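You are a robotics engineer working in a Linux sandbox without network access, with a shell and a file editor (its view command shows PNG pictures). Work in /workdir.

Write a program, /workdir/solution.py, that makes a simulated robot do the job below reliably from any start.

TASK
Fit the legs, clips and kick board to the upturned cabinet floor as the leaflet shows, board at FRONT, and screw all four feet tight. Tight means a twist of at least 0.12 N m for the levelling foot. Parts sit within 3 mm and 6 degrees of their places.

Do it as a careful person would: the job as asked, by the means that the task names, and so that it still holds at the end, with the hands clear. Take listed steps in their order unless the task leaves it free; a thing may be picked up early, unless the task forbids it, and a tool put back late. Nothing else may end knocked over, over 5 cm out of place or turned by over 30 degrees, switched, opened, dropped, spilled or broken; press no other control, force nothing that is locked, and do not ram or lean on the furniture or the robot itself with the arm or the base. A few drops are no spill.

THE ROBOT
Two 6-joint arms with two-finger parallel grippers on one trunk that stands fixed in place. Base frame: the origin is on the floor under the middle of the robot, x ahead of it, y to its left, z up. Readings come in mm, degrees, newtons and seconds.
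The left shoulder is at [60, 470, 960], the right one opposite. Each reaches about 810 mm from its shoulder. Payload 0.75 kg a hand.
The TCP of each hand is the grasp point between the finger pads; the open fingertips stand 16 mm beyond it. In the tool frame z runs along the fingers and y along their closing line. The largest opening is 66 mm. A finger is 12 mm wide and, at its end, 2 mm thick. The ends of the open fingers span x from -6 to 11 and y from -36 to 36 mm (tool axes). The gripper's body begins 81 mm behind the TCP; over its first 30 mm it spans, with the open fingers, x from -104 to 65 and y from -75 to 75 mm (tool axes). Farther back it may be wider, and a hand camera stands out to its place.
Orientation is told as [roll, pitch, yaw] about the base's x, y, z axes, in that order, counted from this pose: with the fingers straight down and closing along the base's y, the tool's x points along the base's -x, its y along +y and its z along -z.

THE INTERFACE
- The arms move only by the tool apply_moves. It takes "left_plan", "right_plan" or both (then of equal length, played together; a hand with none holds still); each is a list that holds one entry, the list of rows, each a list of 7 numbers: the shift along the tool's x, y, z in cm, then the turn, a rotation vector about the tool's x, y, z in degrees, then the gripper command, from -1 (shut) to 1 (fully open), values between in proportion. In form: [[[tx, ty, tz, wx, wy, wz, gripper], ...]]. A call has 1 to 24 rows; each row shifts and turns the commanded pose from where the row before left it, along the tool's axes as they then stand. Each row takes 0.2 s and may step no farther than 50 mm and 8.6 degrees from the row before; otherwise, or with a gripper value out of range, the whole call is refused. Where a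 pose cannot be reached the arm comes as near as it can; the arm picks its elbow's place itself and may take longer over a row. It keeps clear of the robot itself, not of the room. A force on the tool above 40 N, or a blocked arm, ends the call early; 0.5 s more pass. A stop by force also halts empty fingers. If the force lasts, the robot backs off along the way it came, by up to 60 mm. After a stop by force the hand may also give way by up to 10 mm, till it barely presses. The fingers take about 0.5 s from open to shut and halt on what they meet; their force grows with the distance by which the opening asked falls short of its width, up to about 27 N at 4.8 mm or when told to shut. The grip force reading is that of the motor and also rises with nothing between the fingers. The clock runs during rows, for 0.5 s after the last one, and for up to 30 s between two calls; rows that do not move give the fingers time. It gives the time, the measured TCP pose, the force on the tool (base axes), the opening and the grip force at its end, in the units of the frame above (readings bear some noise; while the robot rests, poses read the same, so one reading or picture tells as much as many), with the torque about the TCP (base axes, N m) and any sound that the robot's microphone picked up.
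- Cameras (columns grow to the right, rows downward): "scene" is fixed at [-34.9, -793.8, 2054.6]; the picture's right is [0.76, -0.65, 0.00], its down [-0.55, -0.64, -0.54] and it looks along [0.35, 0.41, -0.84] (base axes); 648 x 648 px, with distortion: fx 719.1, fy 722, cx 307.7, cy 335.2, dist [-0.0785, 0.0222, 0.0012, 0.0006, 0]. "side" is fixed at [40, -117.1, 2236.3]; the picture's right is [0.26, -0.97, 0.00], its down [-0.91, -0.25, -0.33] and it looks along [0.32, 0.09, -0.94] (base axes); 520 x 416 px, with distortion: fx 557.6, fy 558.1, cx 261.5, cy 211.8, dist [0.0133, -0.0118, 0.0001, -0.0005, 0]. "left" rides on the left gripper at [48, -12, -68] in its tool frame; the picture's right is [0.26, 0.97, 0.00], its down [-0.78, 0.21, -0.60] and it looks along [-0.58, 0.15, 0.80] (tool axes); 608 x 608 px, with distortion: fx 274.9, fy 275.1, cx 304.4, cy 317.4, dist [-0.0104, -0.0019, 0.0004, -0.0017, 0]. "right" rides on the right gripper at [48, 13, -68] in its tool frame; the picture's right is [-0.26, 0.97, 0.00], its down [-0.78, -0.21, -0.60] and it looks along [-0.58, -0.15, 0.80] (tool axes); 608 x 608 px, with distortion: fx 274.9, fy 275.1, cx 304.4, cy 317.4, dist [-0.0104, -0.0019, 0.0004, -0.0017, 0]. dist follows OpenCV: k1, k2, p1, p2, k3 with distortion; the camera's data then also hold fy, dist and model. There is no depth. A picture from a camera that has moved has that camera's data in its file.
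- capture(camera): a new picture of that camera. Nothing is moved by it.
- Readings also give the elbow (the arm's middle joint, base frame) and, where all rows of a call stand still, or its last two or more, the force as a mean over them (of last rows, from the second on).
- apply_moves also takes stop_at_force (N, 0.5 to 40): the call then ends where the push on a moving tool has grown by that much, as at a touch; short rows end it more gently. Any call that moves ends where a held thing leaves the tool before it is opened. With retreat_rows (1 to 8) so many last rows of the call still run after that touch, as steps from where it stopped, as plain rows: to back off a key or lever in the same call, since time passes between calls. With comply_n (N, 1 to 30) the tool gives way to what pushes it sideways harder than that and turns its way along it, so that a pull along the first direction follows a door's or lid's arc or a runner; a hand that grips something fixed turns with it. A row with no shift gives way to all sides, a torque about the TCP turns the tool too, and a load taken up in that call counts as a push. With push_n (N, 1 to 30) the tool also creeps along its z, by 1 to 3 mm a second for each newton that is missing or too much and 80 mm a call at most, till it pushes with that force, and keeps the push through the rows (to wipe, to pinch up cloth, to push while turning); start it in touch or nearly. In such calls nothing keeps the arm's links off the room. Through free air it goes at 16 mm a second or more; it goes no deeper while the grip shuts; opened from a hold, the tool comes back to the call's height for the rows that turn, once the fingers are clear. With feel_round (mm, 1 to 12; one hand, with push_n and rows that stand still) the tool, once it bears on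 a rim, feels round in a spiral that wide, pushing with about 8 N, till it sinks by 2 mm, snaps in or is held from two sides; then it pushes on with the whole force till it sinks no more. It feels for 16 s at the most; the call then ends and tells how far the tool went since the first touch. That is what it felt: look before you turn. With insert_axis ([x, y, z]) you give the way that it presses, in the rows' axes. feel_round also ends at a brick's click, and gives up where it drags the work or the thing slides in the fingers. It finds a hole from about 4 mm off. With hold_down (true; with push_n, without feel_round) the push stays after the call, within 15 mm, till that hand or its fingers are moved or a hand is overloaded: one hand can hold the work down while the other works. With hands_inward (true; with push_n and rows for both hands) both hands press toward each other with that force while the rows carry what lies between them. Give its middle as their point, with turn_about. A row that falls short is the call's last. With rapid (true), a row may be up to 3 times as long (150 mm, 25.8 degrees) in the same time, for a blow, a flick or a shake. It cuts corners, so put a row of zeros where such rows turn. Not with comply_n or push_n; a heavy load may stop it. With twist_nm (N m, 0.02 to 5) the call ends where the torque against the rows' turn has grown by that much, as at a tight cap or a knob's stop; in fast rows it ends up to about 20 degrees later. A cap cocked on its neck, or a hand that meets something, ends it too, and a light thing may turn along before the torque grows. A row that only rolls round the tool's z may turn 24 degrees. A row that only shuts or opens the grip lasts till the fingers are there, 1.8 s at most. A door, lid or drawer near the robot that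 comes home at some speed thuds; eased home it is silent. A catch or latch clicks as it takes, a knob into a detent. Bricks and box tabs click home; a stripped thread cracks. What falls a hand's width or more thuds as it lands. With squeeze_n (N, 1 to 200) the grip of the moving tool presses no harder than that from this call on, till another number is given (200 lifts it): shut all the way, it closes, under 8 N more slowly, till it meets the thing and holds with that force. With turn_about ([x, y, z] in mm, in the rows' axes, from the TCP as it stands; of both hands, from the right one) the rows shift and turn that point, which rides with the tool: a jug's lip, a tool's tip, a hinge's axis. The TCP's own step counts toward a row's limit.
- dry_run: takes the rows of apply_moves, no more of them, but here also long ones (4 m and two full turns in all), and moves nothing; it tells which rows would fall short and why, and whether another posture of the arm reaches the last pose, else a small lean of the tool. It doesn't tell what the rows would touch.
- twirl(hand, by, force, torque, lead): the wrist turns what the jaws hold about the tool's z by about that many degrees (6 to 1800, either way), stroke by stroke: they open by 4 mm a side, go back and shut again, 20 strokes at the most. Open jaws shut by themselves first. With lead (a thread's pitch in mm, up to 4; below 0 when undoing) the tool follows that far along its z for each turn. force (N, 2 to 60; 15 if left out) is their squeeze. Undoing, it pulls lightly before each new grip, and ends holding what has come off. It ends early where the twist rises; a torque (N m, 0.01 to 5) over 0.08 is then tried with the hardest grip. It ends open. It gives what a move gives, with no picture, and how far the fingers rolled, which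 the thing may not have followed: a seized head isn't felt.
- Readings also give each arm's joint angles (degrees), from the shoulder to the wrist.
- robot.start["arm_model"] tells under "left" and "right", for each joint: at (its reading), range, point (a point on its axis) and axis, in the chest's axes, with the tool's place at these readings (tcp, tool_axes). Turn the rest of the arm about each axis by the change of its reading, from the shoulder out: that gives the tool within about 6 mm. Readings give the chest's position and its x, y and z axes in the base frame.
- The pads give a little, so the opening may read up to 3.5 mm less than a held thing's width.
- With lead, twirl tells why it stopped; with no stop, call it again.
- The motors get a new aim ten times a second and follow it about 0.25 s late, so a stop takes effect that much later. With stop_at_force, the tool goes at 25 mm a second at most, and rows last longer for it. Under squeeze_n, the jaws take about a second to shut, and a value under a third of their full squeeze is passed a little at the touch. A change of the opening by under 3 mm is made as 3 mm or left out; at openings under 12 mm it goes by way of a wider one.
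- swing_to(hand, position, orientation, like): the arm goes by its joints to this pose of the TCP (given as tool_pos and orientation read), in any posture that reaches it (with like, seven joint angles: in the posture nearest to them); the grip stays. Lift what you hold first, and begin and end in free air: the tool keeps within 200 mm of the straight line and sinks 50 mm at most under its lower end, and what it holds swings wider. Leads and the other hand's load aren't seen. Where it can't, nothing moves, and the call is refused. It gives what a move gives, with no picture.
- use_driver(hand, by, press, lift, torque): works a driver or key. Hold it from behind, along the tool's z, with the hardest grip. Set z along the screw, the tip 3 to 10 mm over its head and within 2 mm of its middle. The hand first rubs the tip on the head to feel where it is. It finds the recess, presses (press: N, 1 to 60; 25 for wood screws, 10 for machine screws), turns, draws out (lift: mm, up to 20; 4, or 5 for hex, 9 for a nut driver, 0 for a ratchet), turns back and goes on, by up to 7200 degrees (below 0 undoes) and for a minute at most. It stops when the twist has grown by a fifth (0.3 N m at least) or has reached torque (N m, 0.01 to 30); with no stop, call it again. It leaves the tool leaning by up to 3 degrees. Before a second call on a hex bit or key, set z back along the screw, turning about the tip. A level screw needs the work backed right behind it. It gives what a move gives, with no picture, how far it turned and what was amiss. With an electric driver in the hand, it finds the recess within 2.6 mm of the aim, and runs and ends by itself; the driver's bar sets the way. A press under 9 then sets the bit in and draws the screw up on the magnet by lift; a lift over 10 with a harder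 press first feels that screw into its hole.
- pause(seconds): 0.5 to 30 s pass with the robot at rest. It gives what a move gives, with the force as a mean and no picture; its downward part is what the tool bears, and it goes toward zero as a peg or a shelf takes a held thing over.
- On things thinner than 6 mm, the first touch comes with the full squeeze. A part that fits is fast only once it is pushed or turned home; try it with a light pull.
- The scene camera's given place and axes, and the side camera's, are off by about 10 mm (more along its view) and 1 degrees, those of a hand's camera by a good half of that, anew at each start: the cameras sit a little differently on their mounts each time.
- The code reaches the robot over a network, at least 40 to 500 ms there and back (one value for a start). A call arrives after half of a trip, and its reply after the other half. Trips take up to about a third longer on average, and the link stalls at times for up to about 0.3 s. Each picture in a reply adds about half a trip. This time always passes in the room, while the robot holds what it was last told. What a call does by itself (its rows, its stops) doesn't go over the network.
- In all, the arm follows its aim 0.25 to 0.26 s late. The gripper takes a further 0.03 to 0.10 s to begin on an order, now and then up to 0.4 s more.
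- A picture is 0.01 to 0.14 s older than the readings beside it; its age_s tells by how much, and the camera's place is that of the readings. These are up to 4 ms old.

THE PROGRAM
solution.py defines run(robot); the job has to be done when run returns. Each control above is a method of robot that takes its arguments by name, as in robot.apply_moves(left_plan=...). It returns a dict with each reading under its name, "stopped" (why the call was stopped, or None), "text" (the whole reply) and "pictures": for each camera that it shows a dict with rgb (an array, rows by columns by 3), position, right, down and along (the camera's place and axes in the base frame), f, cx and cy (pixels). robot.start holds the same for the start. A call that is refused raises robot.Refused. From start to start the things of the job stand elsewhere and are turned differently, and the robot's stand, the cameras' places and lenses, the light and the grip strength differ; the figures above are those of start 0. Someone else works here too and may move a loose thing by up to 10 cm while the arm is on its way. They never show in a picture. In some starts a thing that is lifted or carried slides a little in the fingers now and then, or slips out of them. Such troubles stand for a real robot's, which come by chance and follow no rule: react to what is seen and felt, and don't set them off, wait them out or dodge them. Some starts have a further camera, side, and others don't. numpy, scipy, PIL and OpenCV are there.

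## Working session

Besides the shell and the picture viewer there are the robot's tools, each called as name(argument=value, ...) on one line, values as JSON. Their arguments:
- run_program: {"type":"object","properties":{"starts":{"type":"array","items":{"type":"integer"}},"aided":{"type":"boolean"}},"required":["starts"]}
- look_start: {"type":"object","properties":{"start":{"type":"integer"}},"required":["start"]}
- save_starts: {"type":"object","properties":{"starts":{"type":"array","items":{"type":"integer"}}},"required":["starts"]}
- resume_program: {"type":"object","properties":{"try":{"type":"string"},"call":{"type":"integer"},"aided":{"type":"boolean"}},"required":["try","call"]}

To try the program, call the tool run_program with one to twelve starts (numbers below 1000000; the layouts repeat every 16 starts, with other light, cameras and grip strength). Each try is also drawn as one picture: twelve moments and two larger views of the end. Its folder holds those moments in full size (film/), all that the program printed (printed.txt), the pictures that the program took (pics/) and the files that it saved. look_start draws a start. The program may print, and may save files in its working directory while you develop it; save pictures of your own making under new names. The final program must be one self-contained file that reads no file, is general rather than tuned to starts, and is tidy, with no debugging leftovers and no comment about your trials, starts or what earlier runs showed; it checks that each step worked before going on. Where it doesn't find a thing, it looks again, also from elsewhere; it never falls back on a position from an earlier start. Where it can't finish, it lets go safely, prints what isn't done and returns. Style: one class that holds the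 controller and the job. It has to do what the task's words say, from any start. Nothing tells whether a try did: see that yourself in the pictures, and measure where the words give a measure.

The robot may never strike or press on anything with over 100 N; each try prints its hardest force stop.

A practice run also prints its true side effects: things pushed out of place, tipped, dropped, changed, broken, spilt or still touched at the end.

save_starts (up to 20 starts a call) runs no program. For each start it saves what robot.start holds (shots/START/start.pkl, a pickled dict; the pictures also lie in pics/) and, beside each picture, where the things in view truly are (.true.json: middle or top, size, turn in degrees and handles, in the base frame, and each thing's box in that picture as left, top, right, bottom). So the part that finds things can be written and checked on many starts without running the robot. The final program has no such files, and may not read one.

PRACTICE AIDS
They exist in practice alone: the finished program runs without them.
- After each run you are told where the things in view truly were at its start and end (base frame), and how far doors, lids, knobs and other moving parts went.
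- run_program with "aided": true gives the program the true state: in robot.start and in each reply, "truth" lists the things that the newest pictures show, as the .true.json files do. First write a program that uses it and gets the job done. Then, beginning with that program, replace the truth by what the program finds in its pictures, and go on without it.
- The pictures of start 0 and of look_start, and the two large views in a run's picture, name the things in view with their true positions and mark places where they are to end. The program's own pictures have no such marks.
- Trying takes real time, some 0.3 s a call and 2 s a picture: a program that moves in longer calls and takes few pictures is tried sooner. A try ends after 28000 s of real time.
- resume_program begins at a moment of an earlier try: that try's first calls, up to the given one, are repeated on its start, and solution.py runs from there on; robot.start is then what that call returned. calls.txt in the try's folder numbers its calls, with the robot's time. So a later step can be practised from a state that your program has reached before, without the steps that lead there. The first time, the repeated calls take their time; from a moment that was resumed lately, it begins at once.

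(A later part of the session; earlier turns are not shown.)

```bash
cd /workdir && ls && wc -l src/* && cat src/40_state* src/60_seeing*
```

```text
__pycache__
an1.py
an2.py
ba2.pkl
build.sh
calib.pkl
cams007.pkl
dev
ed.py
fits.py
geo.pkl
mont.py
mv.py
offs.sh
par.sh
pics
resume.txt
runs
seg.sh
shots
solution.py
src
src_bak1
src_bak_015
src_bak_018
src_bak_020
src_bak_023
start0
sum.sh
summ.py
tr.py
v
why.sh
   166 src/10_geometry.py
   281 src/20_shapes.py
   221 src/30_pictures.py
    91 src/32_seeds.py
    23 src/35_routes.py
   203 src/40_state.py
   167 src/50_motion.py
   274 src/60_seeing.py
   173 src/70_planning.py
   410 src/80_handling.py
  2009 total
# ---------------------------------------------------------------- the controller and the job

class Setback(Exception):
    """A step that didn't work out."""


# Spread of an arm's errors: shift of its base, offsets of its joints, their flex under gravity,
# a fixed twist of the tool, and a twist that changes from place to place.
LOCAL_SPREAD = np.array([1.0, 1.0, 1.0, 0.25, 0.25, 0.25])
ARM_SPREAD = np.r_[3, 3, 3, 1, 1.2, 1.5, 2, 2, 2, 0.7, 0.7, 1.5, 2, 2, 2, 1, 1, 1, LOCAL_SPREAD]

# How far one picture is trusted: the weight of an edge point, the least error that it leaves in
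# a thing's pose, the fewest points that count and the least share of them that must fit.
EDGE_WEIGHT = 1.0
SHAPE_SPREAD = np.array([0.15, 0.15, 0.25, 0.15, 0.15, 0.15])
FEW_POINTS, POOR_FIT, GOOD_FIT = 20, 0.35, 0.68

# How many things of each kind there are, in the order in which they are looked for.
COUNTS = dict(panel=1, board=1, leg=4, foot=4, clip=2)

# By how much a thing may have moved, along level axes: unnoticed between two looks, when pushed,
# when it came to lean on something and when it sank in the fingers.
AT_REST, PUSHED = (0.1, 0.1, 0, 0, 0, 0.05), (7, 7, 0, 0, 0, 4)
LEANING, SUNK = (6, 6, 5, 12, 12, 8), (0.1, 0.1, 7, 0.3, 0.3, 0.1)

# The same along the tool's axes: unnoticed in the fingers, and when it slid there.
HELD, SLID = (0.1, 0.02, 0.1, 0.05, 0.2, 0.05), (4, 0.2, 4, 0.5, 8, 0.5)

# How closely each part keeps to its place once it is in.
SEATED = dict(leg=(0.3, 0.3, 0.1, 0.3, 0.3, 1), clip=(0.6, 0.6, 0.1, 0.3, 0.3, 20),
              board=(3, 5, 0.1, 0.5, 0.1, 3), foot=(0.5, 0.5, 3, 0.5, 0.5, 1000))

# By how much a clip or the board may have moved while other parts were put in.
DISTURBED = dict(clip=(0.5, 0.5, 0.3, 0.5, 0.5, 5), board=(1.5, 1.5, 0.5, 0.3, 0.5, 0.5))

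# Poses from which the left hand, and mirrored the right one, views the table: place, heading, tilt.
SURVEY = [((400, 170, 1020), -30, -5), ((470, 330, 990), -15, 5), ((520, 220, 970), -10, 25),
          ((420, 80, 980), 0, 20)]
SEARCH = SURVEY + [((x, y, 990), -10, 0) for y in (100, 230, 360, 490) for x in (380, 490, 570) if x - y < 450]

# Where a part is tried when it doesn't go in as seen: shifts (mm) and turns (degrees).
RETRIES = [(0, 0, 0), (0, 0, 0), (0, 0, 1), (0, 0, -1), (1, 0, 0), (-1, 0, 0), (0, 1, 0), (0, -1, 0)]

# The squeezes (N) that run a foot down and that tighten it, at which the pads slip before the
# panel turns, and the twist (N m) that tells that it is tight.
RUNNING, TIGHTENING, TIGHT = 8, 11, 0.2


class Fitter:
    def __init__(self, robot):
        self.robot, self.reading = robot, robot.start
        self.covariance = np.zeros((0, 0))
        self.things, self.disproved, self.bare = [], [], np.zeros(GRID.shape[:2], np.uint8)
        self.lost_at = self.sought_at = np.array([500.0, 0.0])
        self.arms = [self.new_arm(side) for side in ('left', 'right')]
        self.steps = [Record(kind=kind, name=' '.join(socket + (kind,)), place=seat(kind, socket), thing=None,
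                             done=False, failures=0) for kind, socket in ORDER]

    # ------------------------------------------------------------ what is known

    def new_slots(self, spread):
        start = len(self.covariance)
        self.covariance = np.pad(self.covariance, (0, len(spread)))
        self.covariance[start:, start:] = np.diag(np.square(spread))
        return slice(start, start + len(spread))

    def new_arm(self, side):
        start = self.robot.start
        shoulder = np.add(start['chest position'], start['arm_model'][side]['point'][1])
        mount = inv(self.read_pose(side)) @ read_picture(start['pictures'][side]).told
        return Record(kind='arm', side=side, shoulder=shoulder, slots=self.new_slots(ARM_SPREAD),
                      errors=np.zeros(len(ARM_SPREAD)), q=inverse(shoulder, self.read_pose(side)),
                      told_mount=mount, mount=mount, command=None, opening=FULL_OPENING, held=None,
                      trim=np.zeros(6), outward=np.sign(shoulder[1]), parked=False)

    def new_thing(self, kind, T, spread, parent=None):
        """A thing at pose T on its parent: the room (None), the panel or an arm."""
        thing = Record(kind=kind, slots=self.new_slots(spread), parent=parent, local=T, fitted=False,
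                       share=0.0, points=0, trust=0.0, doubt=0, votes=np.zeros(len(SPINS.get(kind, ()))))
        self.things.append(thing)
        return thing

    def forget(self, thing):
        self.lost_at = self.pose_of(thing)[:2, 3]
        self.things = [other for other in self.things if other is not thing]

    def snapshot(self):
        return (self.covariance.copy(), list(self.things),
                [(body, dict(vars(body))) for body in self.arms + self.things])

    def restore(self, snapshot):
        self.covariance, self.things = snapshot[0].copy(), list(snapshot[1])
        for body, fields in snapshot[2]:
            vars(body).update(fields)

    def knows(self, thing):
        return any(thing is other for other in self.things)

    def all_of(self, kind):
        return [thing for thing in self.things if thing.kind == kind]

    @property
    def panel(self):
        return self.all_of('panel')[0]

    def read_pose(self, side):
        axes = Rotation.from_euler('xyz', self.reading[side + '_orientation'], degrees=True)
        return pose(self.reading[side + '_tool_pos'], axes.as_matrix() @ FINGERS_DOWN)

    def true_tool(self, arm, q, errors=None):
        e = arm.errors if errors is None else errors
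        q = q + e[3:9]
        q[[1, 2, 4]] += e[9:12] * levers(arm.shoulder, q, 120)[[1, 2, 4]] / (0.5, 0.3, 0.08)
        return forward(arm.shoulder + e[:3], q) @ twist(e[12:18] + e[18:])

    def joints_for(self, arm, T):
        """The joint readings at which the tool truly has this pose."""
        q = inverse(arm.shoulder, T, REACH)
        for _ in range(3):
            q = inverse(arm.shoulder, T @ inv(self.true_tool(arm, q)) @ forward(arm.shoulder, q), REACH)
        return q

    def pose_of(self, body):
        if body.kind == 'arm':
            return self.true_tool(body, body.q)
        return body.local if body.parent is None else self.pose_of(body.parent) @ body.local

    def errors_of(self, body):
        """The twist of a body in its own frame for each unit of the filter's state."""
        E = np.zeros((6, len(self.covariance)))
        if body.kind == 'arm':
            back = inv(self.pose_of(body))
            E[:, body.slots] = np.transpose([
                untwist(back @ self.true_tool(body, body.q, body.errors + step)) / 0.01
                for step in 0.01 * np.eye(len(body.errors))])
        else:
            E[:, body.slots] = np.eye(6)
            if body.parent is not None:
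                E += adjoint(inv(body.local)) @ self.errors_of(body.parent)
        return E

    def errors_between(self, thing, other):
        """The same for a thing as it is seen from another body, or from the room."""
        if other is None:
            return self.errors_of(thing)
        return (self.errors_of(thing)
                - adjoint(inv(self.pose_of(thing)) @ self.pose_of(other)) @ self.errors_of(other))

    def nudge(self, change):
        for arm in self.arms:
            arm.errors = arm.errors + change[arm.slots]
        for thing in self.things:
            thing.local = thing.local @ twist(change[thing.slots])

    def loosen(self, thing, spread, axes=None):
        """The thing may have moved by about this much, along level axes or the given ones."""
        T = self.pose_of(thing)
        turn = adjoint(inv(T) @ (upright(T[:3, 3], yaw_of(T)) if axes is None else axes))
        self.covariance[thing.slots, thing.slots] += turn @ np.diag(np.square(spread)) @ turn.T

    def reparent(self, thing, parent):
        change = np.eye(len(self.covariance))
        change[thing.slots] = self.errors_between(thing, parent)
        T = self.pose_of(thing)
        thing.parent, thing.local = parent, T if parent is None else inv(self.pose_of(parent)) @ T
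        self.covariance = change @ self.covariance @ change.T

    def turn(self, thing, angle):
        """Takes the thing to be turned about its own axis by about this angle."""
        change, turn = np.eye(len(self.covariance)), upright((0, 0, 0), angle)
        change[thing.slots, thing.slots] = adjoint(inv(turn))
        thing.local, self.covariance = thing.local @ turn, change @ self.covariance @ change.T
        thing.votes = np.roll(thing.votes, -round(angle / SPINS[thing.kind][1]))
        if thing.kind != 'board':
            self.loosen(thing, (0.3, 0.3, 0, 0, 0, 4), self.pose_of(thing))

    def constrain(self, thing, misses, spread):
        """Takes in that these functions of the thing's pose on its parent are about zero."""
        now = np.array(misses(thing.local))
        H = np.zeros((len(now), len(self.covariance)))
        H[:, thing.slots] = np.transpose([(misses(thing.local @ twist(step)) - now) / 0.01
                                          for step in 0.01 * np.eye(6)])
        P = self.covariance
        gain = P @ H.T @ np.linalg.inv(H @ P @ H.T + np.diag(np.square(spread)))
        self.covariance = P - gain @ H @ P
        self.nudge(-gain @ now)

    def lay(self, thing, T, spread=0.1):
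        """Takes in that the thing rests at the height and tilt of this pose on its parent."""
        tilt = 0.002 if stands(T) else 0.03
        self.constrain(thing, lambda U: U[2] - T[2], (tilt, tilt, tilt, spread if stands(T) else 1.0))

    def moved_to(self, arm, read):
        """Takes in a new reading; the farther the arm went, the less of its local error stays."""
        step = untwist(inv(forward(arm.shoulder, arm.q)) @ read)
        kept = np.exp(-np.linalg.norm(step[:3]) / 150 - np.linalg.norm(step[3:]) / 30 - 0.01)
        local = slice(arm.slots.stop - 6, arm.slots.stop)
        arm.q = inverse(arm.shoulder, read)
        arm.errors[-6:] *= kept
        self.covariance[local] *= kept
        self.covariance[:, local] *= kept
        self.covariance[local, local] += (1 - kept ** 2) * np.diag(LOCAL_SPREAD ** 2)


    # ------------------------------------------------------------ seeing

    def capture(self, arm):
        view = read_picture(self.robot.capture(camera=arm.side)['pictures'][arm.side])
        view.read, view.opening = view.told @ inv(arm.told_mount), self.width(arm)
        return view

    def camera(self, arm):
        return self.pose_of(arm) @ arm.mount

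    def scene(self, arm, things=None):
        back = inv(self.camera(arm))
        return [(thing.kind, back @ self.pose_of(thing)) for thing in (self.things if things is None else things)]

    def outline(self, arm, view, thing):
        """The thing's pose in the camera and its visible edges."""
        others = [other for other in self.things if other is not thing and (other.fitted or not other.doubt)]
        scene = self.scene(arm, [thing] + others) + [('table', inv(self.camera(arm)) @ pose((0, 0, TABLE_Z)))]
        return scene[0][1], contour(view, scene, 0)

    def correct(self, arm, view, chosen):
        """Moves all poses until the outlines of the chosen things fit, and notes how well they do."""
        size = len(self.covariance)
        change, spread, visible = np.zeros(size), self.covariance, []
        for thing in chosen:
            T, outline = self.outline(arm, view, thing)
            thing.points = 0
            if len(outline.points) < FEW_POINTS:
                continue
            J, E = twist_rows(edge_rows(view, T, outline, 1), T), self.errors_between(thing, arm)
            visible.append(Record(thing=thing, errors=E))
            S = E @ spread @ E.T
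            if np.mean((J @ S * J).sum(1)) > 1.5 ** 2:
                step, support = align(view, T, outline, 2 * S)
                if support > 0.25:
                    A = 30 * J.T @ J / len(J)
                    gain = spread @ E.T @ np.linalg.solve(np.eye(6) + A @ S, A)
                    self.nudge(gain @ step)
                    change, spread = change + gain @ step, spread - gain @ E @ spread
        for k, reach in enumerate((4, 4, 3, 2.5, 2.5, 2.5)):
            information, pull = np.zeros((size, size)), np.zeros(size)
            for item, (_, T) in zip(visible, self.scene(arm, [item.thing for item in visible])):
                if k % 3 == 0:
                    item.outline, item.thing.points = self.outline(arm, view, item.thing)[1], 0
                if len(item.outline.points) >= FEW_POINTS:
                    rows, E = edge_rows(view, T, item.outline, reach), item.errors
                    J = twist_rows(rows, T)
                    weighted = J.T * rows.weight * EDGE_WEIGHT
                    limit = np.linalg.inv(np.eye(6) + weighted @ J * SHAPE_SPREAD ** 2)
                    information += E.T @ limit @ weighted @ J @ E
                    pull -= E.T @ limit @ weighted @ rows.miss
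                    item.thing.share, item.thing.points = rows.fits.mean(), len(J)
            spread = np.linalg.solve(np.eye(size) + self.covariance @ information, self.covariance)
            step = spread @ (pull + information @ change) - change
            self.nudge(step)
            change += step
        self.covariance = (spread + spread.T) / 2

    def fit(self, arm, view):
        """Corrects the filter by a picture, leaving out the things that don't fit it."""
        before, chosen, poor = self.snapshot(), self.things, []
        while True:
            self.correct(arm, view, chosen)
            worse = [(thing, thing.share, thing.points) for thing in chosen if self.missed(thing)]
            if not worse:
                return
            chosen, poor = [thing for thing in chosen if self.seen(thing)], poor + worse
            self.restore(before)
            for thing in self.things:
                thing.points = 0
            for thing, share, points in poor:
                thing.share, thing.points = share, points

    def seen(self, thing):
        return thing.points > 0 and thing.share >= POOR_FIT

    def missed(self, thing):
        return thing.points > 0 and thing.share < POOR_FIT

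    def merit(self, arm, view, thing):
        """Edge points that fit count for a pose, and those that don't count against it."""
        T, outline = self.outline(arm, view, thing)
        return (edge_rows(view, T, outline, 2.5).fits - 0.6).sum() if len(outline.points) else 0.0

    def best_turn(self, arm, view, thing):
        """Adds up, look by look, how well a part's edges fit at each turn about its own axis;
        gives the turn at which they fit clearly better, else 0."""
        start, angles, votes = thing.local, SPINS[thing.kind], thing.votes
        for k, angle in enumerate(angles):
            thing.local = start @ upright((0, 0, 0), angle)
            votes[k] += self.merit(arm, view, thing)
        thing.local = start
        votes[:] = np.maximum(votes - votes.max(), -15)
        return wrapped(angles[np.argmax(votes)], PARTS[thing.kind].period) if votes[0] < -2 else 0

    def floor(self):
        """The height of the table or the panel at each cell of the grid."""
        height = np.full(GRID.shape[:2], TABLE_Z)
        for panel in self.all_of('panel'):
            local = apply(inv(self.pose_of(panel)), np.dstack([GRID, height]))
            height[(np.abs(local[..., :2]) < BOUNDS['panel'].high[:2]).all(2)] += PANEL_TOP
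        return height

    def try_seed(self, arm, view, kind, T):
        """Adds a thing near pose T if its outline fits the picture there; a first board has a rest."""
        before, board, fallen = self.snapshot(), kind == 'board', self.may_have_fallen(kind, T[:2, 3])
        thing = self.new_thing(kind, inv(self.pose_of(arm)) @ T, (3, 7 if board else 3, 3, 5, 5, 4), arm)
        self.loosen(thing, (0, 0, 25, 0, 0, 0), facing(T[:3, 3], self.camera(arm)[:3, 3]))
        self.loosen(thing, np.multiply((3, 3, 0, 0, 0, 8), not stands(T)))
        self.reparent(thing, None)
        self.lay(thing, T, 6 if board else 0.05)
        new = [thing]
        if board and not self.all_of('rest'):
            new.append(self.new_thing('rest', pose((0, 0, -REST_HEIGHT)), (1, 2, 0.1, 0, 0, 0.5), thing))
            self.reparent(new[1], None)
            self.constrain(new[1], lambda U: [U[2, 3] - TABLE_Z], [0.1])
        prior = self.snapshot()
        self.correct(arm, view, new)
        turn = kind in SPINS and thing.points and thing.share > 0.25 and self.best_turn(arm, view, thing)
        if turn:
            turn += yaw_of(inv(T) @ thing.local)
            self.restore(prior)
            self.turn(thing, turn)
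            self.correct(arm, view, new)
        for _ in range(2 * (fallen and thing.share > 0.3)):
            flat, merit = self.snapshot(), self.merit(arm, view, thing)
            self.loosen(thing, LEANING)
            self.correct(arm, view, [thing])
            if self.merit(arm, view, thing) < merit + 0.15 * max(thing.points, 60):
                self.restore(flat)
                break
        log('    seed', kind, T[:2, 3], thing.share, thing.points)
        found = self.pose_of(thing)
        needed = GOOD_FIT + 0.1 * sum(np.linalg.norm(found[:3, 3] - other[:3, 3]) < 20
                                      and found[:3, 2] @ other[:3, 2] > 0.8 for other in self.disproved)
        if thing.points >= 50 and thing.share > needed and (kind != 'foot' or self.like_foot(arm, view, thing)):
            thing.trust = thing.share
            return thing
        self.restore(before)

    def rating(self, arm, view, kind, T):
        """How well such a thing would fit the picture near pose T."""
        before = self.snapshot()
        thing = self.may_stand(kind, T) and self.try_seed(arm, view, kind, T)
        self.restore(before)
        return (thing.share - 0.6) * thing.points if thing else 0

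    def like_foot(self, arm, view, foot):
        """A foot's top is plain, but for the hollow that shows when it stands on its head."""
        T = self.pose_of(foot)
        top = np.vstack([ring(radius, [FOOT_HEIGHT * stands(T)], radius // 2 + 3) for radius in (3, 10, 17)])
        return abs(T[2, 2]) < 0.7 or is_plain(view, apply(inv(self.camera(arm)) @ T, top)) == stands(T)

    def find(self, arm, view, kinds):
        """Looks for more things of these kinds; each takes the place of one that was missed."""
        likeness = likenesses(view, self.camera(arm))
        self.bare |= on_grid(view, self.camera(arm), likeness['table'], TABLE_Z, 0) > 0.7
        for kind in kinds:
            poses = list(self.candidates(arm, view, likeness, kind))
            if not all(map(stands, poses)):
                poses.sort(key=lambda T: -self.rating(arm, view, kind, T))
            for T in poses:
                if sum(thing.doubt == 0 for thing in self.all_of(kind)) >= COUNTS[kind] + (COUNTS[kind] > 1):
                    break
                thing = self.may_stand(kind, T) and self.try_seed(arm, view, kind, T)
                if thing:
                    self.welcome(thing)

    def suggested(self, arm, view, likeness, kind, stance):
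        """The poses in this stance at which the colours suggest one more such thing."""
        known = [thing for thing in self.things if thing.doubt == 0 and (thing.kind != 'panel' or kind == 'board')]
        leaflets = [('leaflet', T @ LEAFLET) for _, T in self.scene(arm, self.all_of('panel'))]
        mask = covered(view, self.scene(arm, known) + leaflets) & (kind != 'panel')
        masked = {material: np.where(mask, UNSEEN, image) for material, image in likeness.items()}
        floor = np.full(GRID.shape[:2], TABLE_Z) if kind in ('panel', 'board') else self.floor()
        return seeds(view, self.camera(arm), masked, kind, floor, stance)[:COUNTS[kind] + 2]

    def candidates(self, arm, view, likeness, kind):
        """Poses at which to try such a thing: standing, and after a setback also at its empty seats
        and fallen near where one was lost."""
        for T in self.suggested(arm, view, likeness, kind, np.eye(4)):
            yield raised(T, REST_HEIGHT * (kind == 'board'))
        for step in self.steps:
            if step.failures and step.kind == kind and step.thing is None and self.all_of('panel'):
                yield self.pose_of(self.panel) @ step.place
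        for stance in FALLEN[kind].poses if kind in FALLEN and self.may_have_fallen(kind, self.lost_at) else ():
            for T in self.suggested(arm, view, likeness, kind, stance):
                if self.may_have_fallen(kind, T[:2, 3]):
                    yield T
                    yield T @ inv(stance) @ upright((0, 0, 0), 180) @ stance

    def may_have_fallen(self, kind, place):
        return (kind in PARTS and kind in self.lacking() and any(step.failures for step in self.steps)
                and np.linalg.norm(place - self.lost_at) < 400)

    def may_stand(self, kind, T):
        """Whether a thing can be there: not inside another one, and over the table, whose far
        part may be lost in glare."""
        middle = apply(T, [(0, 0, 30 if T[2, 3] > TABLE_Z + PANEL_TOP + 2 and stands(T) else 12)])
        inside = [gaps(thing.kind, self.pose_of(thing), middle)[0] < 8 for thing in self.things
                  if thing.doubt == 0 and thing.kind != 'rest' and (thing.kind == kind or not thing.fitted)]
        margin = max(cv2.pointPolygonTest(self.table(), (middle[0, 0] - back, middle[0, 1]), True) for back in (0, 150))
        return kind == 'panel' or (margin > -10 or kind == 'clip') and not any(inside)

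    def welcome(self, thing):
        """Lets a newly found thing replace the nearest one of its kind that was missed."""
        T = self.pose_of(thing)
        rivals = sorted(((np.linalg.norm(self.pose_of(other)[:2, 3] - T[:2, 3]), k, other)
                         for k, other in enumerate(self.all_of(thing.kind)) if other.doubt and not other.fitted))
        if rivals and (rivals[0][0] < 30 or len(self.all_of(thing.kind)) > COUNTS[thing.kind]):
            for child in self.things:
                if child.parent is rivals[0][2]:
                    child.parent = thing
            self.forget(rivals[0][2])

    def reconsider(self, arm, view, prior, thing, gain, change):
        """Fits the picture anew after a change to the prior, which stays if the thing gains that much."""
        unchanged, merit = self.snapshot(), self.merit(arm, view, thing)
        self.restore(prior)
        change()
        changed = self.snapshot()
        self.fit(arm, view)
        log('    again', thing.kind, gain, merit, self.merit(arm, view, thing), thing.share)
        if self.seen(thing) and thing.share > 0.55 and self.merit(arm, view, thing) > merit + gain:
            return changed
        self.restore(unchanged)
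        return prior

    def possible_moves(self, arm, thing):
        """How the thing may have moved, each after the share of fitting points below which that is
        tried and the share that it must gain."""
        if thing is arm.held:
            return [(0.85, 0.1, SUNK), (0.55, 0.3, SLID, self.pose_of(arm))]
        knocked = thing.kind in PARTS and any(step.failures for step in self.steps)
        return [(GOOD_FIT, 0.15, PUSHED)] + [(0.55, 0.3, LEANING)] * knocked

    def study(self, arm, view, search=()):
        """Takes in a picture: follows the things that moved a little and looks for those that are gone."""
        self.moved_to(arm, view.read)
        hide_fingers(view, arm.mount, view.opening)
        loose = [thing for thing in self.things if not thing.fitted]
        for thing in loose:
            self.loosen(thing, *((HELD, self.pose_of(arm)) if thing is arm.held else (AT_REST,)))
        prior = self.snapshot()
        self.fit(arm, view)
        for thing in loose:
            sure = thing.kind != 'leg' and thing is arm.held or thing.kind == 'clip' and thing.share > 0.85
            if thing.kind in SPINS and thing.points and not sure:
                turn = self.best_turn(arm, view, thing)
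                if turn:
                    prior = self.reconsider(arm, view, prior, thing, -1, lambda: self.turn(thing, turn))
            for share, gain, *move in self.possible_moves(arm, thing):
                if thing.points >= 30 and thing.share < share:
                    prior = self.reconsider(arm, view, prior, thing, gain * max(thing.points, 45),
                                            lambda: self.loosen(thing, *move))
        for thing in self.things:
            if self.seen(thing):
                thing.doubt = 0
                thing.trust += min(thing.points / 200, 0.4) * (thing.share - thing.trust)
            elif thing.points >= 40 and np.linalg.norm(self.scene(arm, [thing])[0][1][:3, 3]) < 330:
                thing.doubt, self.lost_at = thing.doubt + 1, self.pose_of(thing)[:2, 3]
        gone = {thing.kind for thing in loose if thing.doubt and thing.points and thing is not arm.held}
        kinds = [kind for kind in COUNTS if kind in gone or kind in search]
        if kinds:
            self.find(arm, view, kinds)
        for thing in loose:
            if thing.doubt > 3 and thing.kind in PARTS and thing is not arm.held:
                self.forget(thing)

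    def look(self, arm, search=()):
        view = self.capture(arm)
        self.study(arm, view, search)
        return view
```

```bash
cd /workdir && cat src/70_planning* src/32_seeds*
```

```text
    # ------------------------------------------------------------ planning

    def obstacles(self, without=None):
        return ([(thing.kind, self.pose_of(thing)) for thing in self.things if thing is not without]
                + [('table', pose((0, 0, TABLE_Z)))]
                + [('leaflet', self.pose_of(panel) @ LEAFLET) for panel in self.all_of('panel')])

    def room(self, arm, tools, opening, obstacles, load=()):
        """The gaps that the hand and the points of its load leave to each obstacle at each pose."""
        points = np.vstack([hand_points(opening), np.reshape(load, (-1, 3))])
        cloud = (points @ tools[:, :3, :3].transpose(0, 2, 1) + tools[:, None, :3, 3]).reshape(-1, 3)
        return np.array([gaps(kind, T, cloud).reshape(len(tools), -1).min(1) for kind, T in obstacles])

    def strain(self, arm, tools, tilt):
        """A cost for each tool pose: of nearing the joints' limits, of a twisted wrist, of another tilt."""
        e, fingers = arm.errors, tools[:, :3, 2]
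        q = inverse(arm.shoulder + e[:3], tools @ inv(twist(e[12:18]))) - e[3:9] - (0, e[9], e[10], 0, 0, 0)
        spare = np.minimum(q - JOINT_LOW, JOINT_HIGH - q) / JOINT_EASE
        outward = unit((tools[:, :3, 3] - HAND * fingers - arm.shoulder) * (1, 1, 0))
        twisted = np.degrees(np.arccos((np.cross(tools[:, :3, 1], (0, 0, 1)) * outward).sum(1).clip(-1, 1)))
        tilted = np.degrees(np.arccos(-fingers[:, 2].clip(-1, 1)))
        cost = (5 * np.exp(-spare.clip(-1)).sum(1) + (twisted / 50) ** 2 + ((tilted - tilt) / 20) ** 2
                + (tools[:, 2, 1] / 0.15) ** 2)
        return np.where((spare.min(1) > -0.5) & (twisted < 150), cost, np.inf)

    def grips_of(self, thing):
        return (PARTS if stands(self.pose_of(thing)) else FALLEN)[thing.kind].grips

    def grip_costs(self, arm, thing, T, rough=False):
        """The cost of each grip on the thing at pose T; a rough one leaves the surroundings out."""
        part, own = PARTS[thing.kind], self.grips_of(thing)
        tools = T @ own.poses
        cost = np.full(tools.shape[:2], np.inf)
        usable = (tools[..., 2, 2] < -0.4) & (np.abs(tools[..., 2, 1]) < 0.45)
        cost[usable] = self.strain(arm, tools[usable], part.tilt)
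        usable = cost < 20
        if usable.any() and not rough:
            room = self.room(arm, tools[usable], part.opening, self.obstacles(thing))
            around = self.room(arm, tools[usable], part.opening, [(thing.kind, T)])[0]
            cost[usable] += np.where((room.min(0) > 3) & (around > 3), crowding(room), np.inf)
        return np.where(usable, cost + own.cost, np.inf)

    def family_costs(self, thing, T, rough=False):
        """For both arms, the least cost among grips that differ only by a turn that doesn't matter."""
        costs = np.array([self.grip_costs(arm, thing, T, rough) for arm in self.arms])
        if not stands(T):
            costs[:] = costs.min(1, keepdims=True)
        return costs.reshape(2, 360 // PARTS[thing.kind].period, -1).min(1)

    def table(self):
        """The outline of the table as far as it was seen bare."""
        bare = cv2.morphologyEx(self.bare, cv2.MORPH_OPEN, np.ones((7, 7), np.uint8))
        count, labels = cv2.connectedComponents(cv2.dilate(bare, np.ones((9, 9), np.uint8)))
        widest = np.argmax(np.bincount(labels[bare > 0], minlength=count))
        corners = [apply(self.pose_of(panel), HULLS['panel'])[:, :2] for panel in self.all_of('panel')]
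        points = np.vstack([GRID[(labels == widest) & (bare > 0)], GRID[50, 230], *corners])
        return cv2.convexHull(points.astype(np.float32))

    def spots(self, thing):
        """Poses on the panel and on the table at which the thing would stand firmly, or lie if it isn't upright."""
        panel, table, here = self.pose_of(self.panel), self.table(), self.pose_of(thing)
        base = block([0], (-50, 50), [0]) if thing.kind == 'board' else np.zeros((1, 3))
        stances = [(np.eye(4), PARTS[thing.kind].yaws, 20, base)]
        if not stands(here):
            stances += [(stance, range(0, 360, 360 if on_end(stance) else 30), 40, block((-30, 30), [0], [0]))
                        for stance in FALLEN[thing.kind].poses]
        elif PARTS[thing.kind].period == 360:
            stances.append((np.eye(4), [yaw_of(inv(panel) @ here)], 20, base))
        for stance, yaws, pace, base in stances:
            for spot in (upright(p, yaw) for p in block(range(-205, 120, pace), range(-340, 341, pace), [0])
                         for yaw in yaws):
                if (np.abs(apply(spot, base)) <= (118 if thing.kind == 'board' else 108, 125, 0)).all():
                    yield panel @ raised(spot, PANEL_TOP) @ stance
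                elif all(cv2.pointPolygonTest(table, p[:2].tolist(), True) > 30 for p in apply(panel @ spot, base)):
                    yield panel @ spot @ stance

    def is_free(self, thing, T, reserved=()):
        hull = apply(T, HULLS[thing.kind])
        hull[:, 2] = hull[:, 2].clip(hull[:, 2].min() + 8)
        return all(gaps(kind, other, hull).min() > 6 for kind, other in self.obstacles(thing) + list(reserved))

    def plan_route(self, thing, goal):
        """The first carry on the thing's best way to the goal, which may lead over spots between."""
        places, own = [self.pose_of(thing), goal], self.grips_of(thing)
        costs = np.array([self.family_costs(thing, T) for T in places])
        costs[1] += np.resize(8.0 * own.blind, costs.shape[2])
        if costs[0].min() < np.inf and costs.sum(0).min() >= DETOUR + 2 * costs.min((1, 2)).sum():
            places += self.spots(thing)
            costs = np.array(list(costs) + [self.family_costs(thing, T, True) + 1.5 for T in places[2:]])
        costs, checked = costs.reshape(len(places), -1), {0, 1}
        while True:
            cost, choice, route = cheapest_route(costs)
            if cost == np.inf:
                return Record(cost=cost)
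            if checked.issuperset(route):
                break
            k = next(k for k in route if k not in checked)
            costs[k] = self.family_costs(thing, places[k]).ravel() if self.is_free(thing, places[k]) else np.inf
            checked.add(k)
        side, family = divmod(choice, costs.shape[1] // 2)
        families = costs.shape[1] // 2 if stands(places[0]) else len(own.cost)
        alike = self.grip_costs(self.arms[side], thing, places[0]).reshape(-1, families)[:, family % families]
        grip = own.poses.reshape(-1, families, 4, 4)[np.argmin(alike), family % families]
        return Record(cost=cost, arm=self.arms[side], grip=grip, spot=places[route[0]] if route else None)

    def hold_costs(self, arm, places):
        """The cost of bringing the thing in the hand to each of these poses."""
        part, tools = PARTS[arm.held.kind], np.array(places) @ inv(arm.held.local)
        cost = self.strain(arm, tools, np.degrees(np.arccos(-tools[:, 2, 2].clip(-1, 1))))
        usable = cost < 30
        if usable.any():
            room = self.room(arm, tools[usable], part.opening, self.obstacles(arm.held))
            cost[usable] += np.where(room.min(0) > 1, crowding(room), np.inf)
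        return np.where(cost < 30, cost, np.inf)

    def best_like(self, arm, place):
        """Of the poses on the panel that are as good as this one, the best for the thing in the hand,
        and its cost; on its side, the thing is to lie between level fingers."""
        closing = np.degrees(np.arctan2(*arm.held.local[1, :2]))
        turns = range(0, 360, PARTS[arm.held.kind].period) if on_end(place) else (closing, closing + 180)
        alike = np.array([place @ upright((0, 0, 0), turn) for turn in turns])
        cost = self.hold_costs(arm, self.pose_of(self.panel) @ alike)
        return alike[np.argmin(cost)], cost.min()

    def plan_view(self, point, things):
        """The arm and its pose from which most is seen of these things around a point."""
        best, view = Record(cost=np.inf), read_picture(self.robot.start['pictures']['left'])
        hide_fingers(view, self.arms[0].mount, FULL_OPENING)
        for arm in self.arms:
            bearing = np.degrees(np.arctan2(*(point - arm.shoulder)[1::-1]))
            tools = np.array([hand_pose(point, bearing + turn, tilt) @ pose((-12, 0, -distance))
                              for turn in (-60, -30, 0, 30, 60) for tilt in (0, 15, 30, 45) for distance in (75, 115)])
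            room = self.room(arm, tools, FULL_OPENING, self.obstacles())
            costs = np.where(room.min(0) > 12, self.strain(arm, tools, 20), np.inf) + arm.parked
            for cost, tool in zip(costs[costs < 6], tools[costs < 6]):
                back = inv(tool @ arm.mount)
                scene = [(thing.kind, back @ self.pose_of(thing)) for thing in things + self.things]
                cost += sum(400 / (10 + len(contour(view, scene, i).points)) for i in range(len(things)))
                if cost < best.cost:
                    best = Record(cost=cost, arm=arm, tool=tool)
        return best

    def plan_strokes(self, foot):
        """The arm, its grip on the foot and the widest good range of headings for turning it."""
        axis = upright(apply(self.pose_of(self.panel), (*foot.local[:2, 3], FOOT_END)))
        best = Record(cost=np.inf)
        for arm in self.arms:
            costs = self.grip_costs(arm, foot, axis)
            for span in range(2, 15):
                windows = np.array([np.roll(costs, k, 0) for k in range(span + 1)])
                total = (windows.max(0) + windows.mean(0)) / 2 + 45 / span
                first, variant = np.unravel_index(np.argmin(total), total.shape)
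                if total[first, variant] < best.cost:
                    best = Record(cost=total[first, variant], arm=arm, first=10 * first, span=10 * span,
                                  grip=PARTS['foot'].grips.poses[0, variant])
        return best

    def travel(self, arm, goal, opening=None):
        """Goes up, across at the lowest height that clears everything, and down to the goal."""
        start, obstacles = self.pose_of(arm), self.obstacles(arm.held)
        load = apply(arm.held.local, HULLS[arm.held.kind]) if arm.held else ()
        for height in np.arange(min(start[2, 3], goal[2, 3]), TABLE_Z + 330, 15).tolist() + [TABLE_Z + 330]:
            up, over = (raised(T, max(0, height - T[2, 3])) for T in (start, goal))
            corner = self.joints_for(arm, up)
            across = self.arc(arm, corner, self.joints_for(arm, over))
            tools = np.array([self.true_tool(arm, q) for q in [corner] + across])
            if self.room(arm, tools, FULL_OPENING, obstacles, load).min() > 22:
                break
        rise = self.line(arm, start, up) + [corner] if up[2, 3] > start[2, 3] else []
        sink = [across[-1]] + self.line(arm, over, goal) if over[2, 3] > goal[2, 3] else []
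        arm.trim = np.zeros(6)
        self.follow(arm, rise + across + sink, opening)

# ---------------------------------------------------------------- where to try a part in a picture

# How a material's lightness, greenness and redness differ from the table's, and by how much they vary.
TONES = dict(table=((0, 0, 0), (0.5, 0.045, 0.2)), black=((-1.0, -0.1, 0), (0.7, 0.14, 0.35)),
             grey=((-0.25, -0.12, -0.07), (0.55, 0.07, 0.22)), panel=((0, -0.05, 0.48), (0.6, 0.12, 0.27)),
             oak=((-0.25, -0.1, 0.6), (0.8, 0.16, 0.42)), red=((-0.3, -0.38, 0.8), (0.9, 0.24, 0.55)),
             blue=((-0.3, -0.2, -0.8), (0.9, 0.25, 0.5)))
UNSEEN, CELL = np.float32(0.3), 3.0
GRID = np.moveaxis(np.mgrid[200:900:CELL, -700:700:CELL], 0, -1)


def ring(radius, heights, count=12, centre=(0, 0)):
    a = np.linspace(0, 2 * np.pi, count, endpoint=False)
    return np.vstack([np.c_[centre + radius * np.c_[np.cos(a), np.sin(a)], z + 0 * a] for z in heights])


# Of each kind: the turns to try, and groups of its points that should look like a material
# (weight above zero) or should not.
PROBES = {
    'panel': (range(0, 360, 4), [
        ('panel', 0.4, block((-118, -15, 40, 120), (-135, -55, 55, 135), [18])),
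        ('black', 0.4, np.vstack([ring(20, [22], 6, socket) for socket in SOCKETS.values()])),
        ('blue', 0.2, ring(3, [18], 3, (-86, 0))),
        ('panel', -0.3, np.vstack([block([-160], (-100, 0, 100), [18]), block((-90, 0, 90), (-165, 165), [18])]))]),
    'board': (range(0, 180, 2), [
        ('oak', 0.5, block((-4, 4), np.linspace(-100, 100, 5), (40, 70, 100))),
        ('oak', 0.4, block((-4, 4), (-141, -132, 132, 141), (40, 100))),
        ('panel', 0.25, block((-26, 26), (-70, -55, 55, 70), [8])),
        ('oak', -0.3, block((-14, 14), np.linspace(-138, 138, 7), [100])),
        ('oak', -0.4, block([0], (-160, -151, 151, 160), (40, 100))),
        ('panel', -0.25, block((-26, 26), (-95, -82, 82, 95), [8]))]),
    'leg': ([0], [('black', 1.0, np.vstack([ring(18, [18]), ring(12, (35, 55)), ring(9, [78], 8)])),
                  ('black', -0.5, np.vstack([ring(28, [18]), ring(22, [55]), ring(19, [86])]))]),
    'foot': ([0], [('grey', 1.0, np.vstack([ring(21, [33]), ring(10, [33], 6), ring(14, [14], 6)])),
                   ('grey', -0.5, ring(33, [33], 16))]),
    'clip': ([0], [('red', 1.0, ring(18.5, (5, 12), 16)),
                   ('red', -0.5, np.vstack([ring(28, [7]), ring(5, [7], 6)]))]),
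}


# The turns about its own axis among which a part's edges decide.
SPINS = dict(board=(0, 180), leg=range(0, 90, 5), clip=range(0, 360, 8))


def on_grid(view, camera, image, z, unseen):
    """The image as it lies on a level plane."""
    points = apply(inv(camera), np.dstack([GRID, z + 0 * GRID[..., 0]]))
    pixels = project(view, points)
    return np.where((points[..., 2] > 20) & in_sight(view, pixels), sample(image, pixels), unseen)


def likenesses(view, camera):
    """For each material, how much each pixel looks like it; the table is the greenest wide patch."""
    red, green, blue = np.moveaxis(np.log(view.image + 10), -1, 0)
    tone = np.dstack([(red + green + blue) / 3, green - (red + blue) / 2, red - blue])
    patch = np.stack([on_grid(view, camera, tone[..., k].copy(), TABLE_Z, np.nan)[40:160:3, 110:360:3].ravel()
                      for k in range(3)], 1)
    patch = patch[(np.abs(patch[:, 2]) < 0.3) & (patch[:, 1] > 0.02)]
    table = np.median(patch[patch[:, 1] >= np.median(patch[:, 1])], 0) if len(patch) else (4.87, 0.11, 0)
    return {material: (1 / (1 + (((tone - table - middle) / spread) ** 2).sum(2) ** 3)).astype(np.float32)
            for material, (middle, spread) in TONES.items()}


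def covered(view, scene):
    """The pixels at which the scene's things stand."""
    rows, columns = view.hidden.shape
    pixels = np.moveaxis(np.mgrid[2:rows:4, 2:columns:4][::-1], 0, -1).astype(float)
    index = cast(scene, rays_of(view, pixels.reshape(-1, 2)))[2].reshape(pixels.shape[:2])
    return cv2.resize((index >= 0).astype(np.uint8), (columns, rows), interpolation=cv2.INTER_NEAREST) > 0


def seeds(view, camera, likeness, kind, floor, stance):
    """The poses at which the colours look most like such a thing in this stance; floor holds the
    grid's heights."""
    yaws, groups = PROBES[kind]
    if not stands(stance):
        yaws = [0] if on_end(stance) else range(0, 360, 15)
        groups = [(material, weight, 3 * np.round(apply(stance, points) / 3)) for material, weight, points in groups]
    layers = {(material, z): on_grid(view, camera, likeness[material], floor + z, UNSEEN)
              for material, _, points in groups for z in np.unique(points[:, 2])}
    best, turn = np.zeros(floor.shape, np.float32), np.zeros(floor.shape)
    for yaw in yaws:
        score = sum(np.float32(weight / len(points)) * sum(
            np.roll(layers[material, z], (-round(x / CELL), -round(y / CELL)), (0, 1))
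            for x, y, z in points @ rot_z(yaw).T) for material, weight, points in groups)
        best, turn = np.maximum(best, score), np.where(score > best, yaw, turn)
    peaks = np.argwhere((best == cv2.dilate(best, np.ones((15, 15)))) & (best > 0.42))
    return [upright((*GRID[i, j], floor[i, j]), turn[i, j]) @ stance
            for i, j in sorted(peaks, key=lambda peak: -best[tuple(peak)])]
```

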